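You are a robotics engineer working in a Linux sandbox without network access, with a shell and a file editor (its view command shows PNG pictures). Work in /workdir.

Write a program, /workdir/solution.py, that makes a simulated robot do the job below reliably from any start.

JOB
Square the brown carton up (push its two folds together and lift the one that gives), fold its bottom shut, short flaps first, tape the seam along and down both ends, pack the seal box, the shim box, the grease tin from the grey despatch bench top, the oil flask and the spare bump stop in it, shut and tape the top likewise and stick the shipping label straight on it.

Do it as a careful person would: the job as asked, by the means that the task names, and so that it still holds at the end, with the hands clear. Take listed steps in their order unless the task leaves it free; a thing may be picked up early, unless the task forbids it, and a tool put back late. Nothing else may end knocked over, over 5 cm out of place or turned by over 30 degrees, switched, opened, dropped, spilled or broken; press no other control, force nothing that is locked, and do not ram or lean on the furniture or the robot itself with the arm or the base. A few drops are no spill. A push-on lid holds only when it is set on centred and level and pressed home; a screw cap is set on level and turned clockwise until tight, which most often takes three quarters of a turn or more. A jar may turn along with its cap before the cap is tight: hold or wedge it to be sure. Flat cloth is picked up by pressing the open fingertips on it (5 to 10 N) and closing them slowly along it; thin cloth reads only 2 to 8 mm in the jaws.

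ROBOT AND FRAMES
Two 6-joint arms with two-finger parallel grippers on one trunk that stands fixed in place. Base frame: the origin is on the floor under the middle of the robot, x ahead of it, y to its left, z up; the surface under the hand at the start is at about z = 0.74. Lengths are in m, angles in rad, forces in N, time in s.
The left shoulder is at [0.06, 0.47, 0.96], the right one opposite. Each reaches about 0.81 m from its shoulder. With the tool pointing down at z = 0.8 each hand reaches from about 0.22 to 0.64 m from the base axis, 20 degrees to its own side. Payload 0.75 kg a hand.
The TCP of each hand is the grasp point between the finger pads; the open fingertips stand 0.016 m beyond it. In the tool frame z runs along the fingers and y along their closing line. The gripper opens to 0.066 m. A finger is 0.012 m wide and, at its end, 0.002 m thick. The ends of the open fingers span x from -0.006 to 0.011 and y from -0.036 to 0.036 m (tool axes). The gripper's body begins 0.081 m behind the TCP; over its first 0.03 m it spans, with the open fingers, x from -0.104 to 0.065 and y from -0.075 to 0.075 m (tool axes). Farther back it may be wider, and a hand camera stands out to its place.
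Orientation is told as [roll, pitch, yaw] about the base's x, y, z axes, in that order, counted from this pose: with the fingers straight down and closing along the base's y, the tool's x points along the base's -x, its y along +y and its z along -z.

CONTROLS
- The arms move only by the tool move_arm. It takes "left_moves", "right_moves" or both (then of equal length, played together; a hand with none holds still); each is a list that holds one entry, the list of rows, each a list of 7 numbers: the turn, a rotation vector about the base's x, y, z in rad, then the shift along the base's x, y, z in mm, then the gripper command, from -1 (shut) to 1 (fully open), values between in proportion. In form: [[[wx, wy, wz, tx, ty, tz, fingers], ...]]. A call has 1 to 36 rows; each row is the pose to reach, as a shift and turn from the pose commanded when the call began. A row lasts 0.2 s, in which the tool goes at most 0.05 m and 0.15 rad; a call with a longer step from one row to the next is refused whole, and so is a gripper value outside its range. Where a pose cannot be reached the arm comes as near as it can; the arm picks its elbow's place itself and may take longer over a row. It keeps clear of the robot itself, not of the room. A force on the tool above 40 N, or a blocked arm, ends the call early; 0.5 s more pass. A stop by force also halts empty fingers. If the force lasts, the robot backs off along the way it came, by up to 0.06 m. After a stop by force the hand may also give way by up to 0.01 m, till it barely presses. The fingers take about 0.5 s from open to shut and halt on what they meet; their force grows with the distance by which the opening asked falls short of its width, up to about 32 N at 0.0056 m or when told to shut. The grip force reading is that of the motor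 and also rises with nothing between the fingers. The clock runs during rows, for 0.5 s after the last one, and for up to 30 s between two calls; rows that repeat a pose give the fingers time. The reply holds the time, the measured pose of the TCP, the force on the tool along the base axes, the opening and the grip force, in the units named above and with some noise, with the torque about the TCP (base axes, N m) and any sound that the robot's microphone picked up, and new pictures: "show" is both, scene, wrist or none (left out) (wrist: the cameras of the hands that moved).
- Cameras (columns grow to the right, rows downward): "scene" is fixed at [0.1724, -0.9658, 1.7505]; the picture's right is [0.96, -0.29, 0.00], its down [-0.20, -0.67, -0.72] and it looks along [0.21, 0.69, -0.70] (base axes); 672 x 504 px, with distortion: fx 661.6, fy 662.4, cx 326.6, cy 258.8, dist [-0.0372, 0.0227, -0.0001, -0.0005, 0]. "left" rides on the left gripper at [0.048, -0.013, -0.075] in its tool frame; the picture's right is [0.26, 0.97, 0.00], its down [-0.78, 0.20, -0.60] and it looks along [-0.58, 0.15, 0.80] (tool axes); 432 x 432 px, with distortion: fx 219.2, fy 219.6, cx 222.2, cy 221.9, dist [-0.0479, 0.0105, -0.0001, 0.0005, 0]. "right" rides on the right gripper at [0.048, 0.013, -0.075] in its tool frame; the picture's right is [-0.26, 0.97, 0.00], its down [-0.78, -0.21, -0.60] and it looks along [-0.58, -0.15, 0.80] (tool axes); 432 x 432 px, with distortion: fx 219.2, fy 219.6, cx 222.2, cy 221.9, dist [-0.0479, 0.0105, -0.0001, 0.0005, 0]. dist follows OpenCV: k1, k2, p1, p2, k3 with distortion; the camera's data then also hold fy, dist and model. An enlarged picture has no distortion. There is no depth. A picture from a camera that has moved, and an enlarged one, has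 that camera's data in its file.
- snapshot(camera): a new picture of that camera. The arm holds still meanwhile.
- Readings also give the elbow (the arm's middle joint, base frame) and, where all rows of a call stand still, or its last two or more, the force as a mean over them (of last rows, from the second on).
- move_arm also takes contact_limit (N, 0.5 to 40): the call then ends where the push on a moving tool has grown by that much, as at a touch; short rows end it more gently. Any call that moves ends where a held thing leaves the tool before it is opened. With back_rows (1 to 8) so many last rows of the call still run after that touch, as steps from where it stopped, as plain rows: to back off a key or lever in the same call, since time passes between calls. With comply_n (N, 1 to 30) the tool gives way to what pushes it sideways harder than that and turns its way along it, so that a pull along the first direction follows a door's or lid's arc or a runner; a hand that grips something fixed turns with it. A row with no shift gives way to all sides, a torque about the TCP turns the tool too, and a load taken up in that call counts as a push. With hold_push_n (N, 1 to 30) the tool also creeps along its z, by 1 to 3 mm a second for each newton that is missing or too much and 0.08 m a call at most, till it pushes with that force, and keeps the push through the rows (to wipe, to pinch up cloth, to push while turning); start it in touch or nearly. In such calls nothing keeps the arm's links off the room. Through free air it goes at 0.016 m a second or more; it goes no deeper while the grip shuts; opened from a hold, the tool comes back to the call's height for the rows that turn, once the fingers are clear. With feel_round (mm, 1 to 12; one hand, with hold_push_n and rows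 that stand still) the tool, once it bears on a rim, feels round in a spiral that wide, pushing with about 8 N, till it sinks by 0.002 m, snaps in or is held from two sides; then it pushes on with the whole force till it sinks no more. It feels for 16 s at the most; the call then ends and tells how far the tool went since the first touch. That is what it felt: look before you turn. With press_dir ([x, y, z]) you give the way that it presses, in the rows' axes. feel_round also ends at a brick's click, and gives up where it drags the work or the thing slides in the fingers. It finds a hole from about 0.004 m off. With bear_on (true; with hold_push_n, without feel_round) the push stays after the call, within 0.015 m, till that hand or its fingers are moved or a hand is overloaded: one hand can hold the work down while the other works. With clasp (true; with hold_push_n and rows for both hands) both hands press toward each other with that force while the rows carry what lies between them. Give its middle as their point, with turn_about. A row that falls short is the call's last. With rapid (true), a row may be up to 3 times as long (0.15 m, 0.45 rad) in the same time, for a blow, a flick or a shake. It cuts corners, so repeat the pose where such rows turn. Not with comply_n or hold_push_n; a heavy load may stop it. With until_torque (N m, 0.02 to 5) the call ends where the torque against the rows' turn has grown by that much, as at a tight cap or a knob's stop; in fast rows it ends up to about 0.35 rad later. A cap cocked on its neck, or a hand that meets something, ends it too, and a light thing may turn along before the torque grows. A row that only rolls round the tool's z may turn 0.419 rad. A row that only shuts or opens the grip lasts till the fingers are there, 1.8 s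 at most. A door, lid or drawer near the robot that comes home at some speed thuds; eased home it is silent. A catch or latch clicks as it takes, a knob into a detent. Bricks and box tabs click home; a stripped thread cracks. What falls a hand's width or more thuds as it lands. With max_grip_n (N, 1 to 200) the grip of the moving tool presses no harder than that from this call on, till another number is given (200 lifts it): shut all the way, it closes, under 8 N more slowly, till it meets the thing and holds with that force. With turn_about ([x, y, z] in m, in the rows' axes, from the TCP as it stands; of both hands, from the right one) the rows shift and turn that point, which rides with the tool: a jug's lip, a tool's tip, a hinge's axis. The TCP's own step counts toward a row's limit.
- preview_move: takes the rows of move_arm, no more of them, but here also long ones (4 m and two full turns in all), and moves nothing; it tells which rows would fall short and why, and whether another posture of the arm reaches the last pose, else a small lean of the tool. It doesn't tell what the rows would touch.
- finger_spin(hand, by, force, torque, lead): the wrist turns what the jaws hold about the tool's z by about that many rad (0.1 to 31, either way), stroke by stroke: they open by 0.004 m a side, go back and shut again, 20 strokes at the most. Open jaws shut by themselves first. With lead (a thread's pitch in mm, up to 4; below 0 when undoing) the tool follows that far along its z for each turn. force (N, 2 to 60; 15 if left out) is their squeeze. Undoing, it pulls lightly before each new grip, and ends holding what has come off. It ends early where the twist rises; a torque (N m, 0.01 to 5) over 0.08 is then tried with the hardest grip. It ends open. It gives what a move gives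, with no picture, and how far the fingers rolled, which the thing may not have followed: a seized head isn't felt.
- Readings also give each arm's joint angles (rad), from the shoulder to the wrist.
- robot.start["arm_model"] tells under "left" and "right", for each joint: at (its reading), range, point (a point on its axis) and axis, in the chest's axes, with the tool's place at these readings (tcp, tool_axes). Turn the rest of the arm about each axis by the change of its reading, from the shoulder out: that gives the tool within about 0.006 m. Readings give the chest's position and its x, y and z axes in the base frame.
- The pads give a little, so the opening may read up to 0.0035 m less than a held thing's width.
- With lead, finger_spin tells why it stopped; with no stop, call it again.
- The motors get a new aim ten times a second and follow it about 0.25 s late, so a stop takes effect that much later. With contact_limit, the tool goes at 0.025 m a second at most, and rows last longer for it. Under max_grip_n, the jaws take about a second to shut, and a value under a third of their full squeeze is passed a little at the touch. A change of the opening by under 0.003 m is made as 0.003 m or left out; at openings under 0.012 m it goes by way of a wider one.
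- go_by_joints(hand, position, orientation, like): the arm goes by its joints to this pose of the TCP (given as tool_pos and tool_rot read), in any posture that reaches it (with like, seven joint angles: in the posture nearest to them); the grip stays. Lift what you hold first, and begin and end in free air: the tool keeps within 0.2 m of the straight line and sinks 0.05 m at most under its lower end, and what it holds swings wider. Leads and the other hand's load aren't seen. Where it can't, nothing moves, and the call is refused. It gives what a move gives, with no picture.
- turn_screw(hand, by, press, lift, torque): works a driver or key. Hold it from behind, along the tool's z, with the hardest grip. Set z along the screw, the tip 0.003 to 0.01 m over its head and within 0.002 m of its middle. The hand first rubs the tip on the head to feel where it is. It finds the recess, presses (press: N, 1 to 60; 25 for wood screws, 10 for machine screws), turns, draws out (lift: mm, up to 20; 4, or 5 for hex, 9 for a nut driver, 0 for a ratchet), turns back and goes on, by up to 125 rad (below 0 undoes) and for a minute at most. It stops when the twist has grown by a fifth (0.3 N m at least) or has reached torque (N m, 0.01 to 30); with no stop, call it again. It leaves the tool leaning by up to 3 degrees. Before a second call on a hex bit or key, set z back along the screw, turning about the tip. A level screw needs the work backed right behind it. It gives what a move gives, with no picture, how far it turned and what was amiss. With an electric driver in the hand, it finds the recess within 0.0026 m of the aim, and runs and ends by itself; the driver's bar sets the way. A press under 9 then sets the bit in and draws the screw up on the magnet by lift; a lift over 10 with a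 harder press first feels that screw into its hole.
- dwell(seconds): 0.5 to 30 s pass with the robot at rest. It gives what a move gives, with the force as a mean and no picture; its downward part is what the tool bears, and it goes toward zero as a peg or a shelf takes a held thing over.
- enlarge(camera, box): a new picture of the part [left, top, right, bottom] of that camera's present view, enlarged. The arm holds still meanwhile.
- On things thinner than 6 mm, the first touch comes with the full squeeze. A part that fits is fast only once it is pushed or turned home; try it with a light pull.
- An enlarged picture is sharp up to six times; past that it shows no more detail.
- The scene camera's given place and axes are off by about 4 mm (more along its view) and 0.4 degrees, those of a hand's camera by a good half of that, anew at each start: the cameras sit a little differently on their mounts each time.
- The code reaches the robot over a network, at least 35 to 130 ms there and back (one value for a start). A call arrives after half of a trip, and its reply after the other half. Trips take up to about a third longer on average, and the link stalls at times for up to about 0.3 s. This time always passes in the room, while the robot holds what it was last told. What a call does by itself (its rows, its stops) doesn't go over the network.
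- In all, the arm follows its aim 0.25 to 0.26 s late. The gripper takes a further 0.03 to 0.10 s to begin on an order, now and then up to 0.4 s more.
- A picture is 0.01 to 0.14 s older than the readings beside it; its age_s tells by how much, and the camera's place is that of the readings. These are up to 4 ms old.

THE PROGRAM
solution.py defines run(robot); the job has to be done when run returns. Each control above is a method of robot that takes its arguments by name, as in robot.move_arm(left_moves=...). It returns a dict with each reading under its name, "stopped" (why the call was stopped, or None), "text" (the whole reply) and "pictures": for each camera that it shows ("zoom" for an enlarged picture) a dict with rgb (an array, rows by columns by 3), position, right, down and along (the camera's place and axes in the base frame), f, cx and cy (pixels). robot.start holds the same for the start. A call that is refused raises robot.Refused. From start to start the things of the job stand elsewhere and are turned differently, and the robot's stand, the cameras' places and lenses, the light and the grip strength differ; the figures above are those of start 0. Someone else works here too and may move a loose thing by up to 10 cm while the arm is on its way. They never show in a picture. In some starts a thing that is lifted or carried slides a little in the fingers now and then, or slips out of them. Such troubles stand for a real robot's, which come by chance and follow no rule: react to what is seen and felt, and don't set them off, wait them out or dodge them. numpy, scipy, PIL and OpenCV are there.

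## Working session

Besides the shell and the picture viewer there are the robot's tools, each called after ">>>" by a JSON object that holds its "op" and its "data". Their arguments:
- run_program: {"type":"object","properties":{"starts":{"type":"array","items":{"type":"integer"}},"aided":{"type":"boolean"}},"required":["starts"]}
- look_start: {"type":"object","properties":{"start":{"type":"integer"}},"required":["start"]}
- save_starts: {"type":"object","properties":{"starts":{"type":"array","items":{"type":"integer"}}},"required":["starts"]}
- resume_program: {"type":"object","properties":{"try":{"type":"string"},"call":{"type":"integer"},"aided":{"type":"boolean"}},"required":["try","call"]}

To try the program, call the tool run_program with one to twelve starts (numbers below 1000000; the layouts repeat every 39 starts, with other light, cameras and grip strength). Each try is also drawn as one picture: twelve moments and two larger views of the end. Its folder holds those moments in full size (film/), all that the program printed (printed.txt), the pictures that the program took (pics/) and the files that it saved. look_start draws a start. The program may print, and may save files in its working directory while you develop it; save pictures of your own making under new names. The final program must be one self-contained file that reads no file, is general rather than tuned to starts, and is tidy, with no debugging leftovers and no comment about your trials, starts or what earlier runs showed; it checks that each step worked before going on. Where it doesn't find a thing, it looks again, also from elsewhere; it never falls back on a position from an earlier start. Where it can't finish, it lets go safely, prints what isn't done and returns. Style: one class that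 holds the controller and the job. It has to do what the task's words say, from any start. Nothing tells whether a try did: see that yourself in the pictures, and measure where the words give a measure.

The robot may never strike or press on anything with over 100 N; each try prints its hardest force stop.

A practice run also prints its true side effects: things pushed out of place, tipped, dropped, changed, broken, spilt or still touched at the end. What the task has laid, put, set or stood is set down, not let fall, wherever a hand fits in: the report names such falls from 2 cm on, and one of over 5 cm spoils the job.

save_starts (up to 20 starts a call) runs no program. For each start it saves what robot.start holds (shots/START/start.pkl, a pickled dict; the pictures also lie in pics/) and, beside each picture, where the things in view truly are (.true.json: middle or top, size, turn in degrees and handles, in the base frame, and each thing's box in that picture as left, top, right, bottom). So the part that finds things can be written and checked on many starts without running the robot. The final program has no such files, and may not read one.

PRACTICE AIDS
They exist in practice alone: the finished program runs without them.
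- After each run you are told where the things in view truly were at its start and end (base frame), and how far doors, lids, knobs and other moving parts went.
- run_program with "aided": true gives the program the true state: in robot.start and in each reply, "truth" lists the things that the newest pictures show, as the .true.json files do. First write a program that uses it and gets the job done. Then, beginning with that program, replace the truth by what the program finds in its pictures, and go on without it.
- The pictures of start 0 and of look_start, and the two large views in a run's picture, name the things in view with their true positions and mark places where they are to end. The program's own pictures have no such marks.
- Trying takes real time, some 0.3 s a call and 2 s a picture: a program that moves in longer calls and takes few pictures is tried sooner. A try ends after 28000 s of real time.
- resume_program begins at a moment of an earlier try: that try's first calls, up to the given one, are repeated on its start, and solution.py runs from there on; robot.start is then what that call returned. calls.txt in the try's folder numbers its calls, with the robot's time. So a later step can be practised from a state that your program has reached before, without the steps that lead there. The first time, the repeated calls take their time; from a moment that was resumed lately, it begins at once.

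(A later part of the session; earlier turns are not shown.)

```bash
cd /workdir && cat src/a_geom.py src/a_poses.py src/b_vision.py
```

```text
from contextlib import suppress
from functools import partial
from itertools import islice, product

import cv2
import numpy as np
from scipy.ndimage import map_coordinates
from scipy.spatial.transform import Rotation

X, Y, Z = np.eye(3)
DEG = np.pi / 180
CUBE = np.array(list(np.ndindex(2, 2, 2))) * 2.0 - 1
TABLE = 0.74
SIDE = {"left": 1, "right": -1}
CAMERAS = ("left", "right", "scene")
FIXTURES = ("label", "tape gun", "board", "stand")
OTHER = {"left": "right", "right": "left"}
RAMP = 0.006 * np.arange(15)
JOINT_LOW = np.array([-3.05, -1.815, 0.035, -3.05, 0.2, -3.05])
JOINT_HIGH = np.array([3.05, 1.22, 3.106, 3.05, 2.199, 3.05])
STIFFNESS = np.array([50, 250, 260, 75, 250, 8.6])
TOOL_DOWN = np.diag([-1.0, 1.0, -1.0])
FINGERTIP = np.array([0.0025, 0.0, 0.016])
FINGER_EDGES = np.array([[0.0104, 0.0412, 0.004], [0.0086, 0.0332, 0.016], [-0.0017, 0.0332, 0.016], [-0.0038, 0.0332, 0.004]])
FINGER_HULL = np.array([[x, y, z] for z, xs, ys in ((0.018, (-0.004, 0.011), (-0.002, 0.005)), (-0.042, (-0.027, 0.027), (-0.002, 0.03)),
                                                    (-0.068, (-0.027, 0.027), (0, 0.03))) for x in xs for y in ys])
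FINGER_BALLS = [(0.001, 0.011, 0.005), (0.004, -0.004, 0.01), (0.007, -0.024, 0.016), (0.011, -0.048, 0.022)]

# Carton: inner length and width, card thickness, and for the long and the short sides the
# crease's distance from the walls' middle and the flap's length.
LENGTH, WIDTH, CARD = 0.24, 0.17, 0.0035
CREASE, FLAP, SLOT = (0.051, 0.047), (0.085, 0.086), 0.004
ON_FLAPS, ON_END = CREASE[0] + FLAP[0], CREASE[0] + CARD
OPEN, SHUT = np.zeros(4), np.full(4, np.pi / 2)
LABEL_Y = 0.038

# Spots inside the carton that the hands clasp it in line with, to stand it up and to turn it over.
STANDING_SPOT, TURNING_SPOT = np.array([0, 0.028, 0.02]), np.array([0, 0, -0.02])

# Each item's place in the carton, clear of the short flaps' sweep, and the hand's lean (degrees) that lets it in.
SLOTS = {"seal box": ((-0.005, -0.04, 0), 16), "shim box": ((0.08, -0.04, 0), 36), "grease tin": ((-0.005, -0.04, 0.03), 24),
         "oil flask": ((0, 0.04, 0), 10), "spare bump stop": ((0, 0.04, 0.028), 20)}

# The tape gun in its own frame (x along the handle, z along the roll's axle): its roller, and balls that cover it.
ROLLER, GUN_LEAN = np.array([0.1415, -0.05, 0.029]), 53
AT_END, AT_TOP = LENGTH / 2 + CARD + 0.012, ON_END + 0.012
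GUN_BALLS = np.array([[0.036, 0.01, 0.029, 0.056], [*ROLLER, 0.028], [0.1, -0.03, 0.029, 0.03], [-0.14, -0.0165, 0.029, 0.02]])

# Ranges of hue and saturation, and the least brightness against the bench.
COLOURS = {"card": ((24, 42), (0.2, 0.52), 0.15), "tape": ((20, 35.5), (0.53, 0.84), 0.3),
           "orange": ((13, 28.5), (0.47, 2), 0.3), "red": ((-14, 11), (0.22, 2), 0.4), "green": ((120, 165), (0.17, 2), 0.25),
           "blue": ((208, 236), (0.2, 2), 0.6), "grey": ((-99, 399), (-1, 0.14), 0.66)}

# Patterns of things seen from above. A part is a colour map, a weight, a shape and the holes in that shape;
# a shape is a disc (x, y, radius) or a rectangle (x, y, half length, half width).
BLANK = [("card", 1, (0, 0, 0.205, 0.136)), ("card", -0.7, (0, 0, 0.245, 0.176), (0, 0, 0.205, 0.136))]
BOARD = [("light", 4, (0.006, 0, 0.006, 0.21)), ("light", -3, (-0.006, 0, 0.006, 0.21)), ("grey", 2, (-0.006, 0, 0.006, 0.21)),
         ("light", 1, (0.04, 0, 0.04, 0.21))]


def striped_box(colour, length, width):
    box, stripe = (0, 0, length, width), (0, 0.74 * width, length, 0.26 * width)
    white, around = (0, -0.26 * width, length, 0.74 * width), (0, -0.26 * width - 0.004, length + 0.006, 0.74 * width + 0.002)
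    return [(colour, 1, stripe), (colour, -1, (0, 0.74 * width, length + 0.008, 0.26 * width + 0.008), stripe),
            ("light", 0.7, white), ("light", -0.7, around, box), (colour, -1, around)]


# Things on the bench: half length, half width, height and pattern.
THINGS = {
    "seal box": (0.0375, 0.025, 0.032, striped_box("blue", 0.0375, 0.025)),
    "shim box": (0.0275, 0.02, 0.022, striped_box("red", 0.0275, 0.02)),
    "grease tin": (0.0255, 0.0255, 0.026, [("green", 1.4, (0, 0, 0.0255), (0, 0, 0.019)), ("green", -0.6, (0, 0, 0.011)),
                                           ("green", -0.7, (0, 0, 0.031), (0, 0, 0.0255))]),
    "oil flask": (0.047, 0.022, 0.03, [("blue", 1, (-0.011, 0, 0.036, 0.022), (-0.011, 0, 0.029, 0.015)),
                                       ("blue", -0.5, (-0.011, 0, 0.028, 0.014)), ("dark", 0.3, (0.04, 0, 0.006, 0.009)),
                                       ("blue", -0.5, (-0.011, 0, 0.042, 0.028), (-0.011, 0, 0.036, 0.022))]),
    "spare bump stop": (0.022, 0.022, 0.04, [("orange", 1, (0, 0, 0.019), (0, 0, 0.007)), ("orange", -0.6, (0, 0, 0.03), (0, 0, 0.022)),
                                             ("light", -0.1, (0, 0, 0.006)), ("light", 0.1, (0, 0, 0.018), (0, 0, 0.007)),
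                                             ("dark", 0.3, (0, 0, 0.006)), ("dark", -0.3, (0, 0, 0.018), (0, 0, 0.007))]),
    "label": (0.057, 0.038, 0.075, [("light", 1.3, (0, 0, 0.057, 0.038), (0, 0, 0.05, 0.031)),
                                    ("light", -1.3, (0, 0, 0.064, 0.045), (0, 0, 0.057, 0.038)),
                                    ("dark", 0.4, (0.025, 0, 0.056, 0.058), (0, 0, 0.06, 0.04))]),
    "tape gun": (0.1535, 0.0625, 0.05, [("red", 0.5, (0.036, 0.01, 0.037)), ("red", -0.4, (0.036, 0.01, 0.05), (0.036, 0.01, 0.038)),
                                        ("red", 0.7, (-0.089, -0.0165, 0.064, 0.0105)),
                                        ("red", -0.7, (-0.093, -0.0165, 0.068, 0.018), (-0.089, -0.0165, 0.064, 0.0105))]),
}


class Trouble(Exception):
    """A step of the job cannot be finished."""


# ---------------------------------------------------------------- geometry


def rot(vector):
    return cv2.Rodrigues(np.asarray(vector, float))[0]


def rotvec(matrix):
    return Rotation.from_matrix(matrix[:3, :3]).as_rotvec()


def unit(vector):
    return np.asarray(vector, float) / np.linalg.norm(vector)


def wrap(angle, period=2 * np.pi):
    return (angle + period / 2) % period - period / 2


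def heading(angle):
    return np.array([np.cos(angle), np.sin(angle), 0.0])


def bearing(vector):
    return np.arctan2(vector[1], vector[0])


def pose(position=(0, 0, 0), axes=np.eye(3)):
    result = np.eye(4)
    result[:3, :3], result[:3, 3] = axes, position
    return result


def inverse(frame):
    return pose(-frame[:3, :3].T @ frame[:3, 3], frame[:3, :3].T)


def apply(frame, points):
    return np.asarray(points, float) @ frame[:3, :3].T + frame[:3, 3]


def shifted(frame, step):
    return pose(step) @ frame


def turned(frame, vector, about):
    return pose(about - rot(vector) @ about, rot(vector)) @ frame


def nudged(frame, change):
    """The frame shifted by change[:3] and turned in its place by change[3:]."""
    return pose(frame[:3, 3] + change[:3], rot(change[3:]) @ frame[:3, :3])


def difference(start, end):
    return np.r_[end[:3, 3] - start[:3, 3], rotvec(end[:3, :3] @ start[:3, :3].T)]


def blend(start, end, share):
    return nudged(start, difference(start, end) * share)


def axes(z, x):
    """Axes with z as given and x as near as can be to the given one."""
    z = unit(z)
    x = unit(x - z * np.dot(x, z))
    return np.c_[x, np.cross(z, x), z]


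def tip_pose(point, z, x):
    """Tool pose with the middle between the fingertips at point."""
    return pose(point, axes(z, x)) @ pose(-FINGERTIP)


def slope(towards, angle):
    """Direction that runs along towards and dips by angle."""
    return np.cos(angle) * unit(towards) - np.sin(angle) * Z


# ---------------------------------------------------------------- arms


def shoulder(hand):
    return np.array([0.06, 0.47 * SIDE[hand], 0.96])


def chain(hand, joints):
    """Tool pose, elbow and wrist for the six joint angles."""
    turn = -SIDE[hand] * Z
    upper = rot(turn * joints[0]) @ rot(Y * joints[1])
    fore = upper @ rot(Y * joints[2])
    tool = fore @ rot(turn * joints[3]) @ rot(Y * joints[4]) @ rot(turn * joints[5])
    elbow = shoulder(hand) + upper @ [0.06, 0, 0.3]
    wrist = elbow + 0.3 * fore[:, 2]
    return pose(wrist + 0.2 * tool[:, 2], tool), elbow, wrist


def forward(hand, joints):
    return chain(hand, joints)[0]


def lag(hand, joints, way):
    """How far the soft joints trail their command, by weight and by friction, when turning that way."""

    def height(angles):
        tool, elbow, wrist = chain(hand, angles)
        return 0.3 * elbow[2] + 0.3 * wrist[2] + 0.4 * tool[2, 3]

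    weight = np.array([height(joints + step) - height(joints) for step in 1e-4 * np.eye(6)]) / 1e-4
    friction = np.abs(weight) * [0, 0.029, 0.022, 0.02, 0, 0] + [0.0022, 0.0028, 0.003, 0.002, 0.004, 0.002]
    return weight * [0, 0.052, 0.037, 0.1, 0.04, 0] + way * friction


def joints_for(hand, frame, near=np.zeros(6)):
    """Joint angles for a tool pose that follow on from near, and their margin (below 0: out of reach).

    The wrist is always bent the same way, so that it never has to pass through straight.
    """
    sign = -SIDE[hand]
    wrist = frame[:3, 3] - 0.2 * frame[:3, 2] - shoulder(hand)
    upper, crook, reach = np.hypot(0.06, 0.3), np.arctan2(0.06, 0.3), np.linalg.norm(wrist)
    bend = np.arccos(np.clip((reach**2 - upper**2 - 0.09) / (0.6 * upper), -1, 1))
    lean = np.arctan2(np.hypot(*wrist[:2]), wrist[2]) - np.arctan2(0.3 * np.sin(bend), upper + 0.3 * np.cos(bend))
    rest = (rot(Z * bearing(wrist)) @ rot(Y * (lean + bend))).T @ frame[:3, :3]
    joints = np.array([sign * bearing(wrist), lean - crook, bend + crook, sign * bearing(rest[:, 2]),
                       np.arccos(np.clip(rest[2, 2], -1, 1)), sign * bearing(rest[2] * [-1, 1, 0])])
    joints[[3, 5]] = near[[3, 5]] + wrap(joints[[3, 5]] - near[[3, 5]])
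    return joints, min((joints - JOINT_LOW).min(), (JOINT_HIGH - joints).min(), 10 * (0.603 - reach))


def pressed(hand, frame, force, point=FINGERTIP):
    """The pose to aim at so that the soft arm, held up at frame, pushes with this force at a point of the tool."""
    joints = joints_for(hand, frame)[0]
    levers = [apply(forward(hand, joints + step), point) - apply(frame, point) for step in 1e-4 * np.eye(6)]
    return forward(hand, joints + np.array(levers) @ force / 1e-4 / STIFFNESS)


def leaned(hand, frame):
    """The pose, leaned about its TCP as far as the arm's length asks, or to keep the wrist bent."""
    for _ in range(45):
        joints, home = joints_for(hand, frame)[0], shoulder(hand) - frame[:3, 3]
        if np.linalg.norm(apply(frame, -0.2 * Z) - shoulder(hand)) > 0.585 or joints[1] > 1.17:
            axis = np.cross(home, frame[:3, 2])
        elif joints[4] < 0.3:
            axis = np.cross(home, Z)
        else:
            break
        frame = nudged(frame, np.r_[0, 0, 0, 2 * DEG * unit(axis)])
    return frame


def room(hand, frames):
    """The arm's least margin on a way through these poses."""
    joints, least = joints_for(hand, frames[0])
    for start, end in zip(frames, frames[1:]):
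        for share in (0.25, 0.5, 0.75, 1):
            joints, margin = joints_for(hand, blend(start, end, share), joints)
            least = min(least, margin)
    return least


def easiest(hand, way, choices):
    """The first of the choices for which the arm has room on way(choice), else the one with the most room."""
    return max(choices, key=lambda choice: min(room(hand, way(choice)), 0.25))


def arm_balls(hand, joints, opening=0.066, load=()):
    """Middles and radii of balls that cover the fingers, what they hold, the hand and the forearm."""
    tool, elbow, wrist = chain(hand, joints)
    balls = [*load, [0.052, 0, -0.08, 0.022], [-0.095, 0, -0.113, 0.028], [-0.055, 0, -0.113, 0.028],
             [-0.012, 0, -0.115, 0.034], [0, 0, -0.17, 0.034], [0, 0, -0.21, 0.042]]
    for y in (-1, 1):
        balls += [[0.0025, y * (opening / 2 + out), z, radius] for out, z, radius in FINGER_BALLS]
        balls += [[0, y * 0.062, -0.082, 0.02], [0, y * 0.025, -0.082, 0.02]]
    balls = np.array(balls)
    return np.r_[apply(tool, balls[:, :3]), np.linspace(wrist, elbow, 7)[1:]], np.r_[balls[:, 3], [0.045] * 6]


def block_gap(block, points):
    """Distances of points from a block (its frame and half sizes), below 0 inside it."""
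    beyond = np.abs(apply(inverse(block[0]), points)) - block[1]
    return np.linalg.norm(np.maximum(beyond, 0), axis=-1) + np.minimum(beyond.max(axis=-1), 0)


def board(foot, half_width):
    """The block behind the face of the leaflet's board, which leans back from its foot."""
    return foot @ pose(axes=rot(Y * 36 * DEG)) @ pose([0.15, 0, 0.165]), [0.15, half_width, 0.165]


# ---------------------------------------------------------------- carton


def carton_panels(frame, corner=np.pi / 2, flaps=np.zeros(8)):
    """Middles, axes and half sizes of the four walls, the four upper and the four lower flaps.

    The frame lies in the middle of the walls, x along the long ones and z along the creases between
    them. Each group runs -y, +x, +y, -x. Corner is the angle between the walls, 0 when flat.
    """
    across = np.array([np.cos(corner), np.sin(corner), 0.0])
    middles, turns, halves = np.zeros((12, 3)), np.zeros((12, 3, 3)), np.zeros((12, 3))
    for i in range(4):
        sign, short = (1 if i < 2 else -1), i % 2
        along, size = (sign * across, WIDTH) if short else (sign * X, LENGTH)
        foot = sign * X * LENGTH / 2 if short else -sign * across * WIDTH / 2
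        out = np.array([along[1], -along[0], 0.0])
        middles[i], turns[i], halves[i] = foot + out * CARD / 2, [along, Z, out], [size / 2, CREASE[short], CARD / 2]
        for k, up in ((4 + i, Z), (8 + i, -Z)):
            cos, sin = np.cos(flaps[k - 4]), np.sin(flaps[k - 4])
            run, face = cos * up - sin * out, cos * out + sin * up
            middles[k] = foot + up * CREASE[short] + run * FLAP[short] / 2 + face * CARD / 2
            turns[k], halves[k] = [along, run, face], [size / 2 - SLOT, FLAP[short] / 2, CARD / 2]
    return apply(frame, middles), turns @ frame[:3, :3].T, halves


def lying(fold, corner):
    """The carton's frame when it lies on a long wall whose left fold is at this frame on the bench."""
    return fold @ pose([(LENGTH + WIDTH * np.cos(corner)) / 2, 0, CARD + WIDTH / 2 * np.sin(corner)], np.c_[X, Z, -Y])


def standing(x, y, turn, height):
    return pose([x, y, TABLE + height], rot(Z * turn))


def at_height(place, height):
    return shifted(place, (TABLE + height - place[2, 3]) * Z)


def corners(boxes):
    middles, turns, halves = boxes
    return middles[:, None] + (CUBE * halves[:, None]) @ turns


def grounded(frame, corner, flaps):
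    """The carton's frame, raised or lowered until the carton rests on the bench."""
    return shifted(frame, (TABLE - corners(carton_panels(frame, corner, flaps))[..., 2].min()) * Z)


def carton_block(frame, corner, flaps):
    points = corners(carton_panels(np.eye(4), corner, flaps)).reshape(-1, 3)
< truncated lines 332-581 >
...= [("left", at_left_fold(fold, -0.01, 0, dip * DEG)) for dip in (51, 62)]
    poses += [("right", at_right_fold(fold, 0, 0.012)), ("right", hooked(fold, 20 * DEG, -0.02))]
    return joined(sweep(poses, [carton_points(lying(fold, corner), corner) for corner in np.array([2, 80]) * DEG]), overbending(fold @ pose(slide * X)))


def taping(place):
    poses, held, low = [], gun_grasp(GUN_LEAN), at_height(place, ON_END)
    for carton in (low, at_height(place, ON_FLAPS)):
        poses += [(hand, round_flap(hand, carton)) for hand in SIDE]
        poses += [(hand, on_long_flap(hand, carton, degrees)) for hand in SIDE for degrees in (0, 55, 90)]
        poses += [("left", beside_seam(carton, 0)), ("right", gun_frame(carton, 0.14, 0, 90) @ held)]
        poses += [("right", gun_frame(carton, x, z, dip) @ held) for x, z, dip in ((0.14, 0.1, 90), (-0.145, 0.06, 35), (-0.14, 0, 35), (-0.16, 0, 56))]
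    gun = [apply(gun_frame(low, x, 0, dip), GUN_BALLS[:, :3] + [0.02, 0.04, 0]) for x, dip in ((0.14, 90), (-0.16, 56))]
    return sweep(poses, np.concatenate([carton_points(low, flaps=np.r_[OPEN, SHUT]), *gun]))


def packing(place):
    low, high = at_height(place, ON_END), at_height(place, ON_FLAPS)
    poses = [("left", frame) for name in SLOTS for frame in into_slot(low, name)[3::4]]
    poses += [(hand, frame) for hand in SIDE for carton in (low, high) for frame in on_short_flap(hand, carton, (0, 150))]
    way = turning_over(low, low)
    poses += clasps(high, STANDING_SPOT, 8) + clasps(way[-1], TURNING_SPOT, -25) + clasps(way[7], TURNING_SPOT, 0)
    return sweep(poses, carton_points(low, flaps=np.r_[OPEN, SHUT]))


def labelling(label, swing, place):
    """The room for labelling; its margin also counts the gap between the carton and the hand that peels the label."""
    shut = np.r_[SHUT, SHUT]
    middles, radii, at_feeder = sweep([("left", frame) for frame in peeling(label, swing)], [])
    gap = (block_gap(carton_block(place, np.pi / 2, shut), middles) - radii).min()
    poses = [("left", frame) for frame in laying(place, swing)] + [("right", dabbing(place, x, 0, 0)) for x in (-0.044, 0.04)]
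    middles, radii, least = sweep(poses, carton_points(place, flaps=shut))
    return middles, radii, min(least, at_feeder, 9 * gap)




# ---------------------------------------------------------------- pictures


def arm_foot(hand, errors):
    return shifted(turned(np.eye(4), errors[6:9], shoulder(hand)), errors[9:12])


def true_pose(hand, errors, joints):
    """True tool pose for joint readings. Errors: six joint offsets, the arm's turn and shift, its camera's."""
    return arm_foot(hand, errors) @ forward(hand, joints + errors[:6])


def camera_pose(picture):
    left, _, right = np.linalg.svd(np.array([picture["right"], picture["down"], picture["along"]], float).T)
    return pose(picture["position"], left @ right)


def straighten(picture):
    """The picture's lens matrix and its colours, free of distortion."""
    lens = np.array([[picture["f"], 0, picture["cx"]], [0, picture["f"], picture["cy"]], [0, 0, 1]])
    rgb = picture["rgb"]
    if "dist" in picture:
        real = lens + np.diag([0, picture["fy"] - picture["f"], 0])
        rgb = cv2.undistort(rgb, real, np.array(picture["dist"], float), None, lens)
    return lens, cv2.GaussianBlur(rgb.astype(np.float32), (0, 0), 0.7)


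def bench_colour(view, eye, rgb):
    """The colour of the grey bench in this view, or None if too little of it shows."""
    pixels = np.round(project(view, eye, level_grid((0.25, -0.75), (0.53, 0.35), 0.006, TABLE).reshape(-1, 3)))
    columns, rows = pixels[((pixels >= 0) & (pixels < rgb.shape[1::-1])).all(axis=1)].astype(int).T
    colours = rgb[rows, columns]
    colours = colours[(colours.min(axis=1) > np.maximum(0.75 * colours.max(axis=1), 60)) & (colours[:, 2] > 0.95 * colours[:, 0])]
    if len(colours) < 200:
        return None
    return np.median(colours[colours[:, 1] > 0.7 * np.percentile(colours[:, 1], 80)], axis=0)


def band(value, low, high, soft):
    return np.clip(np.minimum(value - low, high - value) / soft + 0.5, 0, 1)


def colour_maps(picture, grey):
    """A map of each colour that matters, taken against the bench's grey; overexposed reds look too yellow."""
    rgb = picture / grey
    hue, saturation, value = np.moveaxis(cv2.cvtColor(rgb, cv2.COLOR_RGB2HSV), 2, 0)
    hue = (hue + 60) % 360 - 60 - 5 * band(picture[..., 0], 249, 999, 8)
    maps = {name: band(hue, *hues, 5) * band(saturation, *saturations, 0.1) * band(value, dark, 9, 0.15)
            for name, (hues, saturations, dark) in COLOURS.items()}
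    return dict(maps, value=value, saturation=saturation, warmth=rgb[..., 0] - rgb[..., 2], dark=band(value, -1, 0.6, 0.3),
                light=np.log(np.clip(cv2.morphologyEx(rgb.min(axis=2), cv2.MORPH_CLOSE, np.ones((5, 5))), 0.7, 1.5)))


def level_grid(low, high, step, height):
    """Points on a level plane; rows run along x and columns along y."""
    return np.stack(np.meshgrid(*[np.arange(a, b, step) for a, b in zip(low, high)], [height], indexing="ij"), -1)[:, :, 0]


def project(view, eye, points):
    local = (np.asarray(points, float) - eye[:3, 3]) @ eye[:3, :3]
    return local[..., :2] / np.maximum(local[..., 2:], 1e-3) * view["lens"][0, 0] + view["lens"][:2, 2]


def sample(image, pixels):
    return map_coordinates(image, [pixels[..., 1], pixels[..., 0]], order=1)


def fill_hull(mask, pixels):
    cv2.fillConvexPoly(mask, cv2.convexHull(np.round(np.clip(pixels, -9000, 9000) * 16).astype(np.int32)), 1, shift=4)


def silhouette(view, eye, boxes):
    mask = np.zeros(view["value"].shape, np.uint8)
    for pixels in project(view, eye, corners(boxes)):
        fill_hull(mask, pixels)
    return mask


def box_points(boxes, which, spots):
    middles, turns, halves = boxes
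    return middles[which] + np.einsum("ni,nij->nj", spots * halves[which], turns[which])


def outline(view, eye, boxes):
    """Points on the boxes' edges that lie on their common outline: boxes, spots, pixels and normals."""
    which, spots, runs = [], [], []
    for k, half in enumerate(boxes[2]):
        for axis in np.nonzero(half > 0.004)[0]:
            steps = (np.arange(int(half[axis] / 0.005) + 1) + 0.5) / (int(half[axis] / 0.005) + 1) * 2 - 1
            for corner in CUBE[CUBE[:, axis] > 0]:
                spots.append(np.where(np.arange(3) == axis, steps[:, None], corner))
                which += [k] * len(steps)
                runs += [boxes[1][k, axis]] * len(steps)
    which, spots, runs = np.array(which), np.concatenate(spots), np.array(runs)
    points = box_points(boxes, which, spots)
    pixels = project(view, eye, points)
    normals = (project(view, eye, points + 1e-3 * runs) - pixels)[:, ::-1] * [1, -1]
    normals /= np.linalg.norm(normals, axis=1)[:, None] + 1e-9
    beyond = np.einsum("nci,ni->nc", project(view, eye, corners(boxes))[which] - pixels[:, None], normals)
    normals *= -np.sign(beyond.mean(axis=1))[:, None]
    keep = (np.minimum(beyond.max(axis=1), -beyond.min(axis=1)) < 0.01) & ((points - eye[:3, 3]) @ eye[:3, 2] > 0.03)
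    mask = silhouette(view, eye, boxes).astype(np.float32)
    for off in (2, 4):
        keep &= sample(mask, pixels + off * normals) < 0.3
    keep &= sample(view["known"], pixels) > 0.99
    return which[keep], spots[keep], pixels[keep], normals[keep]


def warm_edges(view, pixels, normals, reach):
    """How far along each normal, within reach, a warm colour ends; NaN where it does not."""
    steps = np.arange(-reach - 3, reach + 3.1, 0.5)
    line = pixels[:, None] + normals[:, None] * steps[:, None]
    warmth, known = sample(view["warmth"], line), sample(view["known"], line) > 0.99
    fall = warmth[:, 4:-8] - warmth[:, 8:-4]
    fall *= known[:, :-12] & known[:, 12:] & (warmth[:, :-12] > 0.1) & (warmth[:, 12:] < 0.5 * warmth[:, :-12])
    weighted = fall / np.maximum(warmth[:, :-12], 0.2) / (1 + 0.7 * (steps[6:-6] / reach) ** 2)
    best = np.clip(weighted.argmax(axis=1), 1, fall.shape[1] - 2)
    before, peak, after = (fall[np.arange(len(best)), best + k] for k in (-1, 0, 1))
    offset = steps[6:-6][best] + np.clip(0.25 * (before - after) / np.minimum(before - 2 * peak + after, -1e-6), -1, 1)
    return np.where((peak > 0.04) & (before > 0) & (after > 0), offset, np.nan)


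def fit_outline(views, scene, spread, reaches, start=None):
    """Fits a warm coloured thing's outline to views. scene(x) gives its boxes and the cameras' poses.

    Returns x, whose parts lie about 0 by spread, and the share of the visible outline that fits.
    """
    x, spread = np.zeros(len(spread)) if start is None else np.array(start, float), np.array(spread, float)
    for reach in reaches:
        (boxes, eyes), edges, count = scene(x), [], 0
        for view, eye in zip(views, eyes):
            which, spots, pixels, normals = outline(view, eye, boxes)
            scale = view["lens"][0, 0] / np.linalg.norm(boxes[0].mean(axis=0) - eye[:3, 3])
            offsets = warm_edges(view, pixels, normals, max(2.0, round(reach * scale)))
            found = np.isfinite(offsets)
            edges.append((which[found], spots[found], (pixels + normals * offsets[:, None])[found], normals[found], scale))
            count += len(found)

        def misfit(guess):
            boxes, eyes = scene(guess)
            return np.concatenate([((project(view, eye, box_points(boxes, which, spots)) - pixels) * normals).sum(axis=1) / scale
                                   for view, eye, (which, spots, pixels, normals, scale) in zip(views, eyes, edges)])

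        for _ in range(3):
            gaps = misfit(x)
            slopes = np.array([misfit(x + step) - gaps for step in np.diag(1e-3 * spread)]).T / 1e-3
            weights = 1 / (1 + (4 * gaps / reach) ** 2) / (0.6 * reach) ** 2
            normal = slopes.T @ (weights[:, None] * slopes) + np.eye(len(x))
            x -= spread * np.linalg.solve(normal, slopes.T @ (weights * gaps) + x / spread)
    return x, np.sum(np.abs(misfit(x)) < 0.002) / max(count, 20)


def search(score, spread, rounds=7, count=60):
    """Seeks the best scoring x near 0 by ever narrower random draws."""
    chance, x, spread = np.random.default_rng(0), np.zeros(len(spread)), np.array(spread, float)
    for _ in range(rounds):
        draws = np.r_[[x], x + spread * chance.normal(size=(count, len(x)))]
        best = draws[np.argsort([-score(draw) for draw in draws])[:count // 6]]
        x, spread = best.mean(axis=0), 0.3 * spread + 0.7 * best.std(axis=0)
    return x


def fit_shape(views, eyes, boxes, colours, spread):
    """Finds x so that boxes(x) fit a thing of these colours in the views.

    Gives x and how much more of that colour lies just inside their outline than just outside it, 1 at best.
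    """
    middle = boxes(np.zeros(len(spread)))[0].mean(axis=0)
    scales = [np.linalg.norm(eye[:3, 3] - middle) / view["lens"][0, 0] for view, eye in zip(views, eyes)]
    paints = [np.minimum(sum(view[colour] for colour in colours), 1) for view in views]
    areas = [view["known"] * scale**2 for view, scale in zip(views, scales)]
    worth = [(paint - 0.5) * area for paint, area in zip(paints, areas)]

    def cover(x):
        shape = boxes(x)
        return sum(cv2.sumElems(part * silhouette(view, eye, shape))[0] for view, eye, part in zip(views, eyes, worth))

    def contrast(x):
        sums = np.full((2, 2), 1e-6)
        for view, eye, scale, paint, area in zip(views, eyes, scales, paints, areas):
            mask = silhouette(view, eye, boxes(x))
            for total, side in zip(sums, (mask, 1 - mask)):
                rim = np.abs(cv2.distanceTransform(side, cv2.DIST_L2, 3) * scale - 0.009) < 0.006
                total += (paint * area)[rim].sum(), area[rim].sum()
        return sums[0, 0] / sums[0, 1] - sums[1, 0] / sums[1, 1]

    fits = [fit_outline(views, lambda x: (boxes(x), eyes), spread, (0.02, 0.01, 0.005, 0.003), start)
            for start in (None, search(cover, spread))]
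    return max(((x, contrast(x), share) for x, share in fits), key=lambda fit: fit[1] + fit[2])[:2]


def camera_shift(views):
    """How far a hand's camera sits from its given place, judged by the open fingertips in its views."""
    value, mount = np.median([view["value"] for view in views], axis=0), np.mean([view["mount"] for view in views], axis=0)
    offsets = np.array([-4, -2, -1, 1, 2, 4])

    def contrast(shift):
        total = 0
        for side in (-1, 1):
            ends = project(views[0], shifted(mount, shift), FINGER_EDGES * [1, side, 1])
            for start, end in zip(ends, ends[1:]):
                across = offsets[:, None, None] * side * unit((end - start)[::-1] * [-1, 1])
                total += np.sum(sample(value, np.linspace(start, end, 12)[1:-1] + across).T / offsets)
        return total

    return search(contrast, [0.003] * 3, rounds=10)


def from_above(views, eyes, names, height, low, high, step):
    """The views' mean of each named map on a level plane, the plane's points and how well each is seen."""
    grid = level_grid(low, high, step, height)
    sums, total = np.zeros((len(names), *grid.shape[:2]), np.float32), np.zeros(grid.shape[:2], np.float32)
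    for view, eye in zip(views, eyes):
        pixels = project(view, eye, grid).astype(np.float32)
        distance = np.linalg.norm(grid - eye[:3, 3], axis=2)
        weight = cv2.remap(view["known"], pixels, None, cv2.INTER_LINEAR) * ((eye[2, 3] - height) / distance) ** 4
        weight *= np.minimum(view["lens"][0, 0] / distance / 1000, 1.5) ** 2
        sums += [weight * cv2.remap(view[name], pixels, None, cv2.INTER_LINEAR) for name in names]
        total += weight
    return dict(zip(names, sums / (total + 1e-4))), grid, total


def patch(shape, points):
    """Which points lie in a disc or a rectangle."""
    local = points - shape[:2]
    return np.linalg.norm(local, axis=-1) < shape[2] if len(shape) == 3 else (np.abs(local) < shape[2:]).all(axis=-1)


def match(maps, grid, pattern, angles):
    """The best place for a pattern in maps from above: its score and its frame."""
    step = grid[1, 0, 0] - grid[0, 0, 0]
    size = max(np.linalg.norm(shape[:2]) + np.linalg.norm(shape[2:]) for _, _, shape, *_ in pattern)
    line = step * np.arange(-int(size / step), int(size / step) + 1)
    best = -np.inf, None
    for angle in angles:
        points = np.stack(np.meshgrid(line, line, indexing="ij"), -1) @ rot(Z * angle)[:2, :2]
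        kernels = {}
        for name, weight, shape, *holes in pattern:
            part = patch(np.array(shape), points) & ~np.any([patch(np.array(hole), points) for hole in holes], axis=0)
            kernels[name] = kernels.get(name, 0) + weight * part / part.sum()
        score = sum(cv2.filter2D(maps[name], -1, kernel, borderType=cv2.BORDER_REPLICATE) for name, kernel in kernels.items())
        if score.max() > best[0]:
            best = score.max(), pose(grid[np.unravel_index(score.argmax(), score.shape)], rot(Z * angle))
    return best
```

```bash
cd /workdir && sed -n 328,371p src/a_geom.py && cat src/a_poses.py
```

```text
def carton_block(frame, corner, flaps):
    points = corners(carton_panels(np.eye(4), corner, flaps)).reshape(-1, 3)
    return frame @ pose((points.max(axis=0) + points.min(axis=0)) / 2), np.ptp(points, axis=0) / 2


def carton_points(frame, corner=np.pi / 2, flaps=np.zeros(8)):
    """Points spread over all the carton's panels."""
    middles, turns, halves = carton_panels(frame, corner, flaps)
    spots = np.array([[x, y, 0] for x in np.linspace(-1, 1, 11) for y in np.linspace(-1, 1, 4)])
    return (middles[:, None] + (spots * halves[:, None]) @ turns).reshape(-1, 3)


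def thing_block(name, place):
    """The block that a thing takes up, mirrored into the bench; the label's block is that of its feeder."""
    length, width, height, _ = THINGS[name]
    if name == "label":
        return place @ pose(0.0135 * X), np.array([0.072, 0.062, height])
    return place, np.array([length, width, height])


def tape_boxes(gun):
    """Middles, axes and half sizes of boxes that make up the gun's roll and the tape that runs to its roller."""
    frames = [gun @ pose([0.036, 0.01, 0.029], rot(Z * angle)) for angle in np.arange(6) * np.pi / 6]
    frames = np.array(frames + [gun @ pose([0.106, -0.011, 0.029], rot(-Z * 62 * DEG)), gun @ pose(ROLLER)])
    halves = [[0.0516, 0.0138, 0.024]] * 6 + [[0.052, 0.001, 0.024], [0.011, 0.011, 0.024]]
    return frames[:, :3, 3], frames[:, :3, :3].transpose(0, 2, 1), np.array(halves)


def thing_balls(name):
    """Balls that cover a thing, in its own frame."""
    length, width, height, _ = THINGS[name]
    return GUN_BALLS if name == "tape gun" else [[x * (length - width), 0, height / 2, 1.3 * width] for x in (-1, 1)]


def beyond(aim, reached, wanted):
    """An aim on the bench, corrected by a limited part of what was missed."""
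    return slid(aim, np.clip(0.8 * difference(reached, wanted)[[0, 1, 5]], [-0.02, -0.02, -0.12], [0.02, 0.02, 0.12]))


def slid(frame, change):
    """The frame shifted over the bench by change[:2] and turned about the upright by change[2]."""
    return nudged(frame, np.r_[change[:2], 0, 0, 0, change[2]])
# ---------------------------------------------------------------- poses of the hands at work


def at_left_fold(fold, x, z, dip):
    """The left fingertips on the bench as a stop for the flat carton's left fold."""
    return fold @ tip_pose([x - 0.006 * np.sin(dip), 0, z + 0.006 * np.cos(dip)], slope(X, dip), X)


def at_right_fold(fold, corner, gap, lift=0.0):
    """The right fingertips against the right fold, which has risen with the walls."""
    spot = [LENGTH + WIDTH * np.cos(corner) + gap + 0.005, 0, WIDTH * np.sin(corner) + lift + 0.0015]
    return fold @ tip_pose(spot, slope(-X, 74 * DEG), -Z)


def hooked(fold, corner, push=0.0, lift=0.0):
    """The right hand with one finger on either side of the risen fold."""
    dip = 68 * DEG
    spot = np.array([LENGTH + WIDTH * np.cos(corner) - 0.066 / np.sin(dip) - push, 0, 2 * CARD + WIDTH * np.sin(corner) + lift])
    return fold @ tip_pose(spot + 0.033 * np.array([np.sin(dip), 0, -np.cos(dip)]), slope(-X, dip), -Y)


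def on_blank(hand, folds, x):
    """The way of an open hand that rides on the flat carton, x from its left fold."""

    def way(across):
        return [leaned(hand, fold @ tip_pose([x, 0, 0.015], slope([SIDE[hand], across, 0], 68 * DEG), -Z)) for fold in folds]

    return way(easiest(hand, way, (0.6, 0, -0.6, -1.5)))


def at_end_wall(hand, carton, spot, tilt, gap=0.0, roll=1):
    """Open fingertips on the hand's own end wall, in line with a spot inside the carton."""
    reach = LENGTH / 2 + CARD + gap + 0.006 * abs(np.sin(tilt))
    return carton @ tip_pose(spot - SIDE[hand] * reach * X, slope(SIDE[hand] * X, tilt), -roll * Z)


def standing_up(tube, place):
    """The way of the lying carton through the air on to its far flaps at a place."""
    way, start = [tube], tube @ pose(axes=rot(-X * np.pi / 2))
    for angle in np.linspace(0, np.pi / 2, 7):
        frame = blend(start, place, angle / (np.pi / 2)) @ pose(axes=rot(X * (np.pi / 2 - angle)))
        frame[2, 3] = TABLE + (WIDTH / 2 + CARD) * np.cos(angle) + ON_FLAPS * np.sin(angle)
        way.append(shifted(frame, 0.02 * Z))
    return way + [frame]


def turning_over(start, end):
    """The way of the carton from its open flaps onto its shut end, rolling in the air."""
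    middle = at_height(end, 0.185)
    rolled = round(np.arctan2(start[2, 1], start[2, 2]) / (np.pi / 2)) * 90
    way = [start, shifted(start, 0.02 * Z)] + [middle @ pose(axes=rot(X * roll * DEG)) for roll in range(rolled, 181, 18)]
    end = end @ pose(axes=rot(X * np.pi))
    return way + [blend(way[-1], shifted(end, 0.015 * Z), share) for share in (0.33, 0.67, 1)] + [end]


def on_flap(side, angle, radius, lean, press=0.0):
    """A spot on the outer face of an upper flap (0 to 3), and a tool's z and x there."""
    out, short = heading((side - 1) * np.pi / 2), side % 2
    z, x = -np.sin(lean) * out - np.cos(lean) * Z, np.sin(lean) * Z - np.cos(lean) * out
    run, face = np.cos(angle) * Z - np.sin(angle) * out, np.cos(angle) * out + np.sin(angle) * Z
    crease = out * (LENGTH if short else WIDTH) / 2 + Z * CREASE[short]
    return crease + radius * run + face * (CARD + 0.006 * abs(x @ face) - press), z, x


def round_flap(hand, carton, angle=0.0, back=0.0):
    """The hand round its own end of the upright long flap that is nearer to the robot."""
    spot = on_flap(0, angle, 0.04, 0, CARD / 2)[0] - 0.09 * SIDE[hand] * X
    return carton @ tip_pose(spot, rot(-X * angle) @ slope(SIDE[hand] * X, 58 * DEG), -Z) @ pose(-back * Z)


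def on_lid(hand, carton):
    """An open hand on top of the shut carton."""
    x, towards = {"left": (-0.106, -5), "right": (0.098, 155)}[hand]
    return leaned(hand, carton @ tip_pose([x, 0, ON_END + 0.003], slope(heading(towards * DEG), 65 * DEG), -Z))


def inside_long_flap(hand, carton, degrees, rise=0.0):
    """The shut left hand against the inner face of the nearer long flap, the right hand against the farther one."""
    apart, radius = np.interp(degrees, [5, 25, 50], [0, 0.02, 0.03]), np.interp(degrees, [30, 65], [0.066, 0.082])
    spot = on_flap(1 - SIDE[hand], degrees * DEG, radius, 0, CARD + 0.005)[0] + [-apart * SIDE[hand], 0, rise]
    return leaned(hand, carton @ tip_pose(spot, slope(SIDE[hand] * X, np.interp(degrees, [25, 50], [68, 48]) * DEG), -Z))


def on_short_flap(hand, carton, angles, press=0.0):
    """The shut hand's way on its short flap, tilted so that its rail slips in between the long flaps."""

    def way(roll, angles=(0, 90, 158), press=0.0):
        frames, tilt = [], rot(X * 25 * DEG)
        for degrees in angles:
            radius, lean = np.interp(degrees, [100, 150], [0.058, 0.066]), np.interp(degrees, [105, 150], [18, 0]) * DEG
            spot, z, x = on_flap(2 + SIDE[hand], degrees * DEG, radius, lean, press)
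            frames.append(carton @ tip_pose(spot + 0.035 * Y, tilt @ z, tilt @ rot(z * roll * DEG) @ x))
        return frames

    return way(easiest(hand, way, (0, 25, -25, 40, -40)), angles, press)


def bending(side, carton, degrees, rest):
    """The force that bends an upper flap so far from the angle at which it rests."""
    face = np.cos(degrees * DEG) * heading((side - 1) * np.pi / 2) + np.sin(degrees * DEG) * Z
    return -np.interp(degrees - rest, [0, 12, 40], [0, 2.4, 3.8]) * carton[:3, :3] @ face


def on_long_flap(hand, carton, degrees, press=0.0):
    """The shut right hand on its long flap; the open left hand on its own, and at last astride the seam."""
    angle = degrees * DEG
    if hand == "right":
        spot, z, _ = on_flap(0, angle, 0.056, 12 * DEG, press + 0.004 * np.cos(angle))
        return carton @ tip_pose(spot + 0.005 * X, rot(Y * 25 * DEG) @ z, -X)
    roll = rot(-X * np.interp(degrees, [0, 55, 90], [5, 25, 0]) * DEG)
    spot = on_flap(2, angle, 0.054, 0, press)[0] - 0.006 * np.cos(angle) * np.array([0, np.cos(angle), np.sin(angle)])
    return carton @ pose(spot - 0.026 * X - 0.033 * roll[:, 1], roll @ axes(slope(X, 53 * DEG), -Z)) @ pose(-FINGERTIP)


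def beside_seam(carton, press):
    """The left hand on the shut carton, clear of the tape gun's track."""
    return carton @ tip_pose([-0.03, 0.064, ON_END + 0.003 - press], slope(-Y, 55 * DEG), -Y)


def gun_frame(carton, x, z, dip):
    """The tape gun in the seam's plane with its roller at x, z of the carton, pointing along the seam and dipping."""
    return carton @ pose([x, 0, z], axes(-Y, slope(X, dip * DEG))) @ pose(-ROLLER)


def gun_grasp(lean, tilt=0):
    """The tool across the handle, in the tape gun's frame; it leans back and tilts sideways (degrees)."""
    return pose([-0.042, -0.0165, 0.025], rot(X * tilt * DEG) @ axes(slope(X, (90 - lean) * DEG), X))


def raising(place, grasp):
    """The tool's way as it raises the gun's handle until the gun hangs at its lean in the fingers, and on up."""
    frame, pivot = place @ grasp, (GUN_LEAN + 5) * DEG - np.arcsin(grasp[0, 2])
    way = [shifted(frame, place[:3, :3] @ [1 - np.cos(angle), 0, np.sin(angle)] * 0.19) for angle in np.linspace(0, pivot, 4)]
    return way + [leaned("right", shifted(way[-1], 0.05 * Z))]


def hand_axes(lean, tilt):
    """A tool that points down, leans back about its closing line and tilts sideways (degrees)."""
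    return rot(X * tilt * DEG) @ axes(slope(X, (90 - lean) * DEG), -X)


def into_slot(carton, name, held=None):
    """The way of the tool down to an item's place in the carton, for an item held at that frame of the tool.

    The hand is tilted and weaves, so that the fingers, the low and the high end of its rail pass the flaps' edges in turn.
    """
    (x, y, z), lean = SLOTS[name]
    turn, half = hand_axes(lean, 24 * np.sign(y)), np.array(THINGS[name][:3]) * [1, 1, 0.5]
    held = pose(FINGERTIP, hand_axes(lean, 0).T) @ pose(-half[2] * Z) if held is None else held
    middle = turn @ apply(held, half[2] * Z)
    end = np.array([x - middle[0], y - turn[1] @ FINGERTIP, z - CREASE[1] + half @ [0, 0.4, 0.91] - middle[2]])
    rail = ON_FLAPS + 0.083 * turn[2, 2]
    weave = [(-0.01, ON_FLAPS + 0.06), (-0.01, ON_FLAPS + 0.015), (0.011, rail + 0.058), (0.011, rail + 0.022),
             (-0.011, rail + 0.002), (-0.011, rail - 0.036), (0, end[2] + 0.008), (0, end[2])]
    return [carton @ pose([end[0], end[1] + aside * np.sign(y), max(height, end[2])], turn) for aside, height in weave]


def pinching(frame, point, dip, swing):
    """A hand with one finger under and one over a sheet that slopes by dip, swung aside in that plane (degrees)."""
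    return frame @ pose(point, axes(slope(X, dip * DEG), Y) @ rot(Y * swing * DEG)) @ pose(-FINGERTIP)


def peeling(label, swing):
    """The left hand's way to the label's edge that overhangs the feeder, and up from there."""
    return [pinching(label, [x, 0, z], 20, swing) for x, z in ((-0.085, 0.075), (-0.045, 0.075), (-0.055, 0.095), (-0.075, 0.155))]


def laying(carton, swing):
    """The left hand's way down to the carton with the drooping label, and away from it."""
    stations = (-0.029, 0.095), (-0.029, 0.06), (-0.037, 0.04), (-0.044, 0.02), (-0.047, 0.008), (-0.073, 0.014), (-0.13, 0.06)
    return [pinching(carton, [x, LABEL_Y, ON_END + z], 25, swing) for x, z in stations]


def dabbing(carton, x, y, z):
    """The shut right hand over a spot of the label."""
    return carton @ tip_pose([x, LABEL_Y + y, ON_END + z], slope([-0.3, 1, 0], 65 * DEG), X)


# ---------------------------------------------------------------- the room that the work needs


def sweep(poses, points):
    """Middles and radii of balls that cover these hand poses and carton points, and the arms' least margin."""
    middles, radii, least = [np.reshape(points, (-1, 3))], [np.zeros(np.size(points) // 3)], np.inf
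    for hand, frame in poses:
        joints, margin = joints_for(hand, frame)
        balls = arm_balls(hand, joints)
        middles, radii, least = middles + [balls[0]], radii + [balls[1]], min(least, margin)
    return np.concatenate(middles), np.concatenate(radii), least


def clasps(frame, spot, tilt):
    return [(hand, at_end_wall(hand, frame, spot, tilt * DEG, 0.025, -1)) for hand in SIDE]


def joined(*needs):
    middles, radii, margins = zip(*needs)
    return np.concatenate(middles), np.concatenate(radii), min(margins)


def overbending(fold):
    """The room for pushing the walls over, in which the carton drifts a little, and for clasping it afterwards."""
    fold = fold @ pose([-0.016, 0.007, 0])
    poses = [("left", at_left_fold(fold, 0.016, 0, 51 * DEG)), ("right", hooked(fold, 135 * DEG, -0.02))]
    points = [carton_points(lying(fold, corner), corner) for corner in np.array([90, 115, 138]) * DEG]
    return sweep(poses + clasps(lying(fold, np.pi / 2), STANDING_SPOT, 0), points)


def squaring(fold, slide):
    poses = [("left", at_left_fold(fold, -0.01, 0, dip * DEG)) for dip in (51, 62)]
    poses += [("right", at_right_fold(fold, 0, 0.012)), ("right", hooked(fold, 20 * DEG, -0.02))]
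    return joined(sweep(poses, [carton_points(lying(fold, corner), corner) for corner in np.array([2, 80]) * DEG]), overbending(fold @ pose(slide * X)))


def taping(place):
    poses, held, low = [], gun_grasp(GUN_LEAN), at_height(place, ON_END)
    for carton in (low, at_height(place, ON_FLAPS)):
        poses += [(hand, round_flap(hand, carton)) for hand in SIDE]
        poses += [(hand, on_long_flap(hand, carton, degrees)) for hand in SIDE for degrees in (0, 55, 90)]
        poses += [("left", beside_seam(carton, 0)), ("right", gun_frame(carton, 0.14, 0, 90) @ held)]
        poses += [("right", gun_frame(carton, x, z, dip) @ held) for x, z, dip in ((0.14, 0.1, 90), (-0.145, 0.06, 35), (-0.14, 0, 35), (-0.16, 0, 56))]
    gun = [apply(gun_frame(low, x, 0, dip), GUN_BALLS[:, :3] + [0.02, 0.04, 0]) for x, dip in ((0.14, 90), (-0.16, 56))]
    return sweep(poses, np.concatenate([carton_points(low, flaps=np.r_[OPEN, SHUT]), *gun]))


def packing(place):
    low, high = at_height(place, ON_END), at_height(place, ON_FLAPS)
    poses = [("left", frame) for name in SLOTS for frame in into_slot(low, name)[3::4]]
    poses += [(hand, frame) for hand in SIDE for carton in (low, high) for frame in on_short_flap(hand, carton, (0, 150))]
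    way = turning_over(low, low)
    poses += clasps(high, STANDING_SPOT, 8) + clasps(way[-1], TURNING_SPOT, -25) + clasps(way[7], TURNING_SPOT, 0)
    return sweep(poses, carton_points(low, flaps=np.r_[OPEN, SHUT]))


def labelling(label, swing, place):
    """The room for labelling; its margin also counts the gap between the carton and the hand that peels the label."""
    shut = np.r_[SHUT, SHUT]
    middles, radii, at_feeder = sweep([("left", frame) for frame in peeling(label, swing)], [])
    gap = (block_gap(carton_block(place, np.pi / 2, shut), middles) - radii).min()
    poses = [("left", frame) for frame in laying(place, swing)] + [("right", dabbing(place, x, 0, 0)) for x in (-0.044, 0.04)]
    middles, radii, least = sweep(poses, carton_points(place, flaps=shut))
    return middles, radii, min(least, at_feeder, 9 * gap)
```

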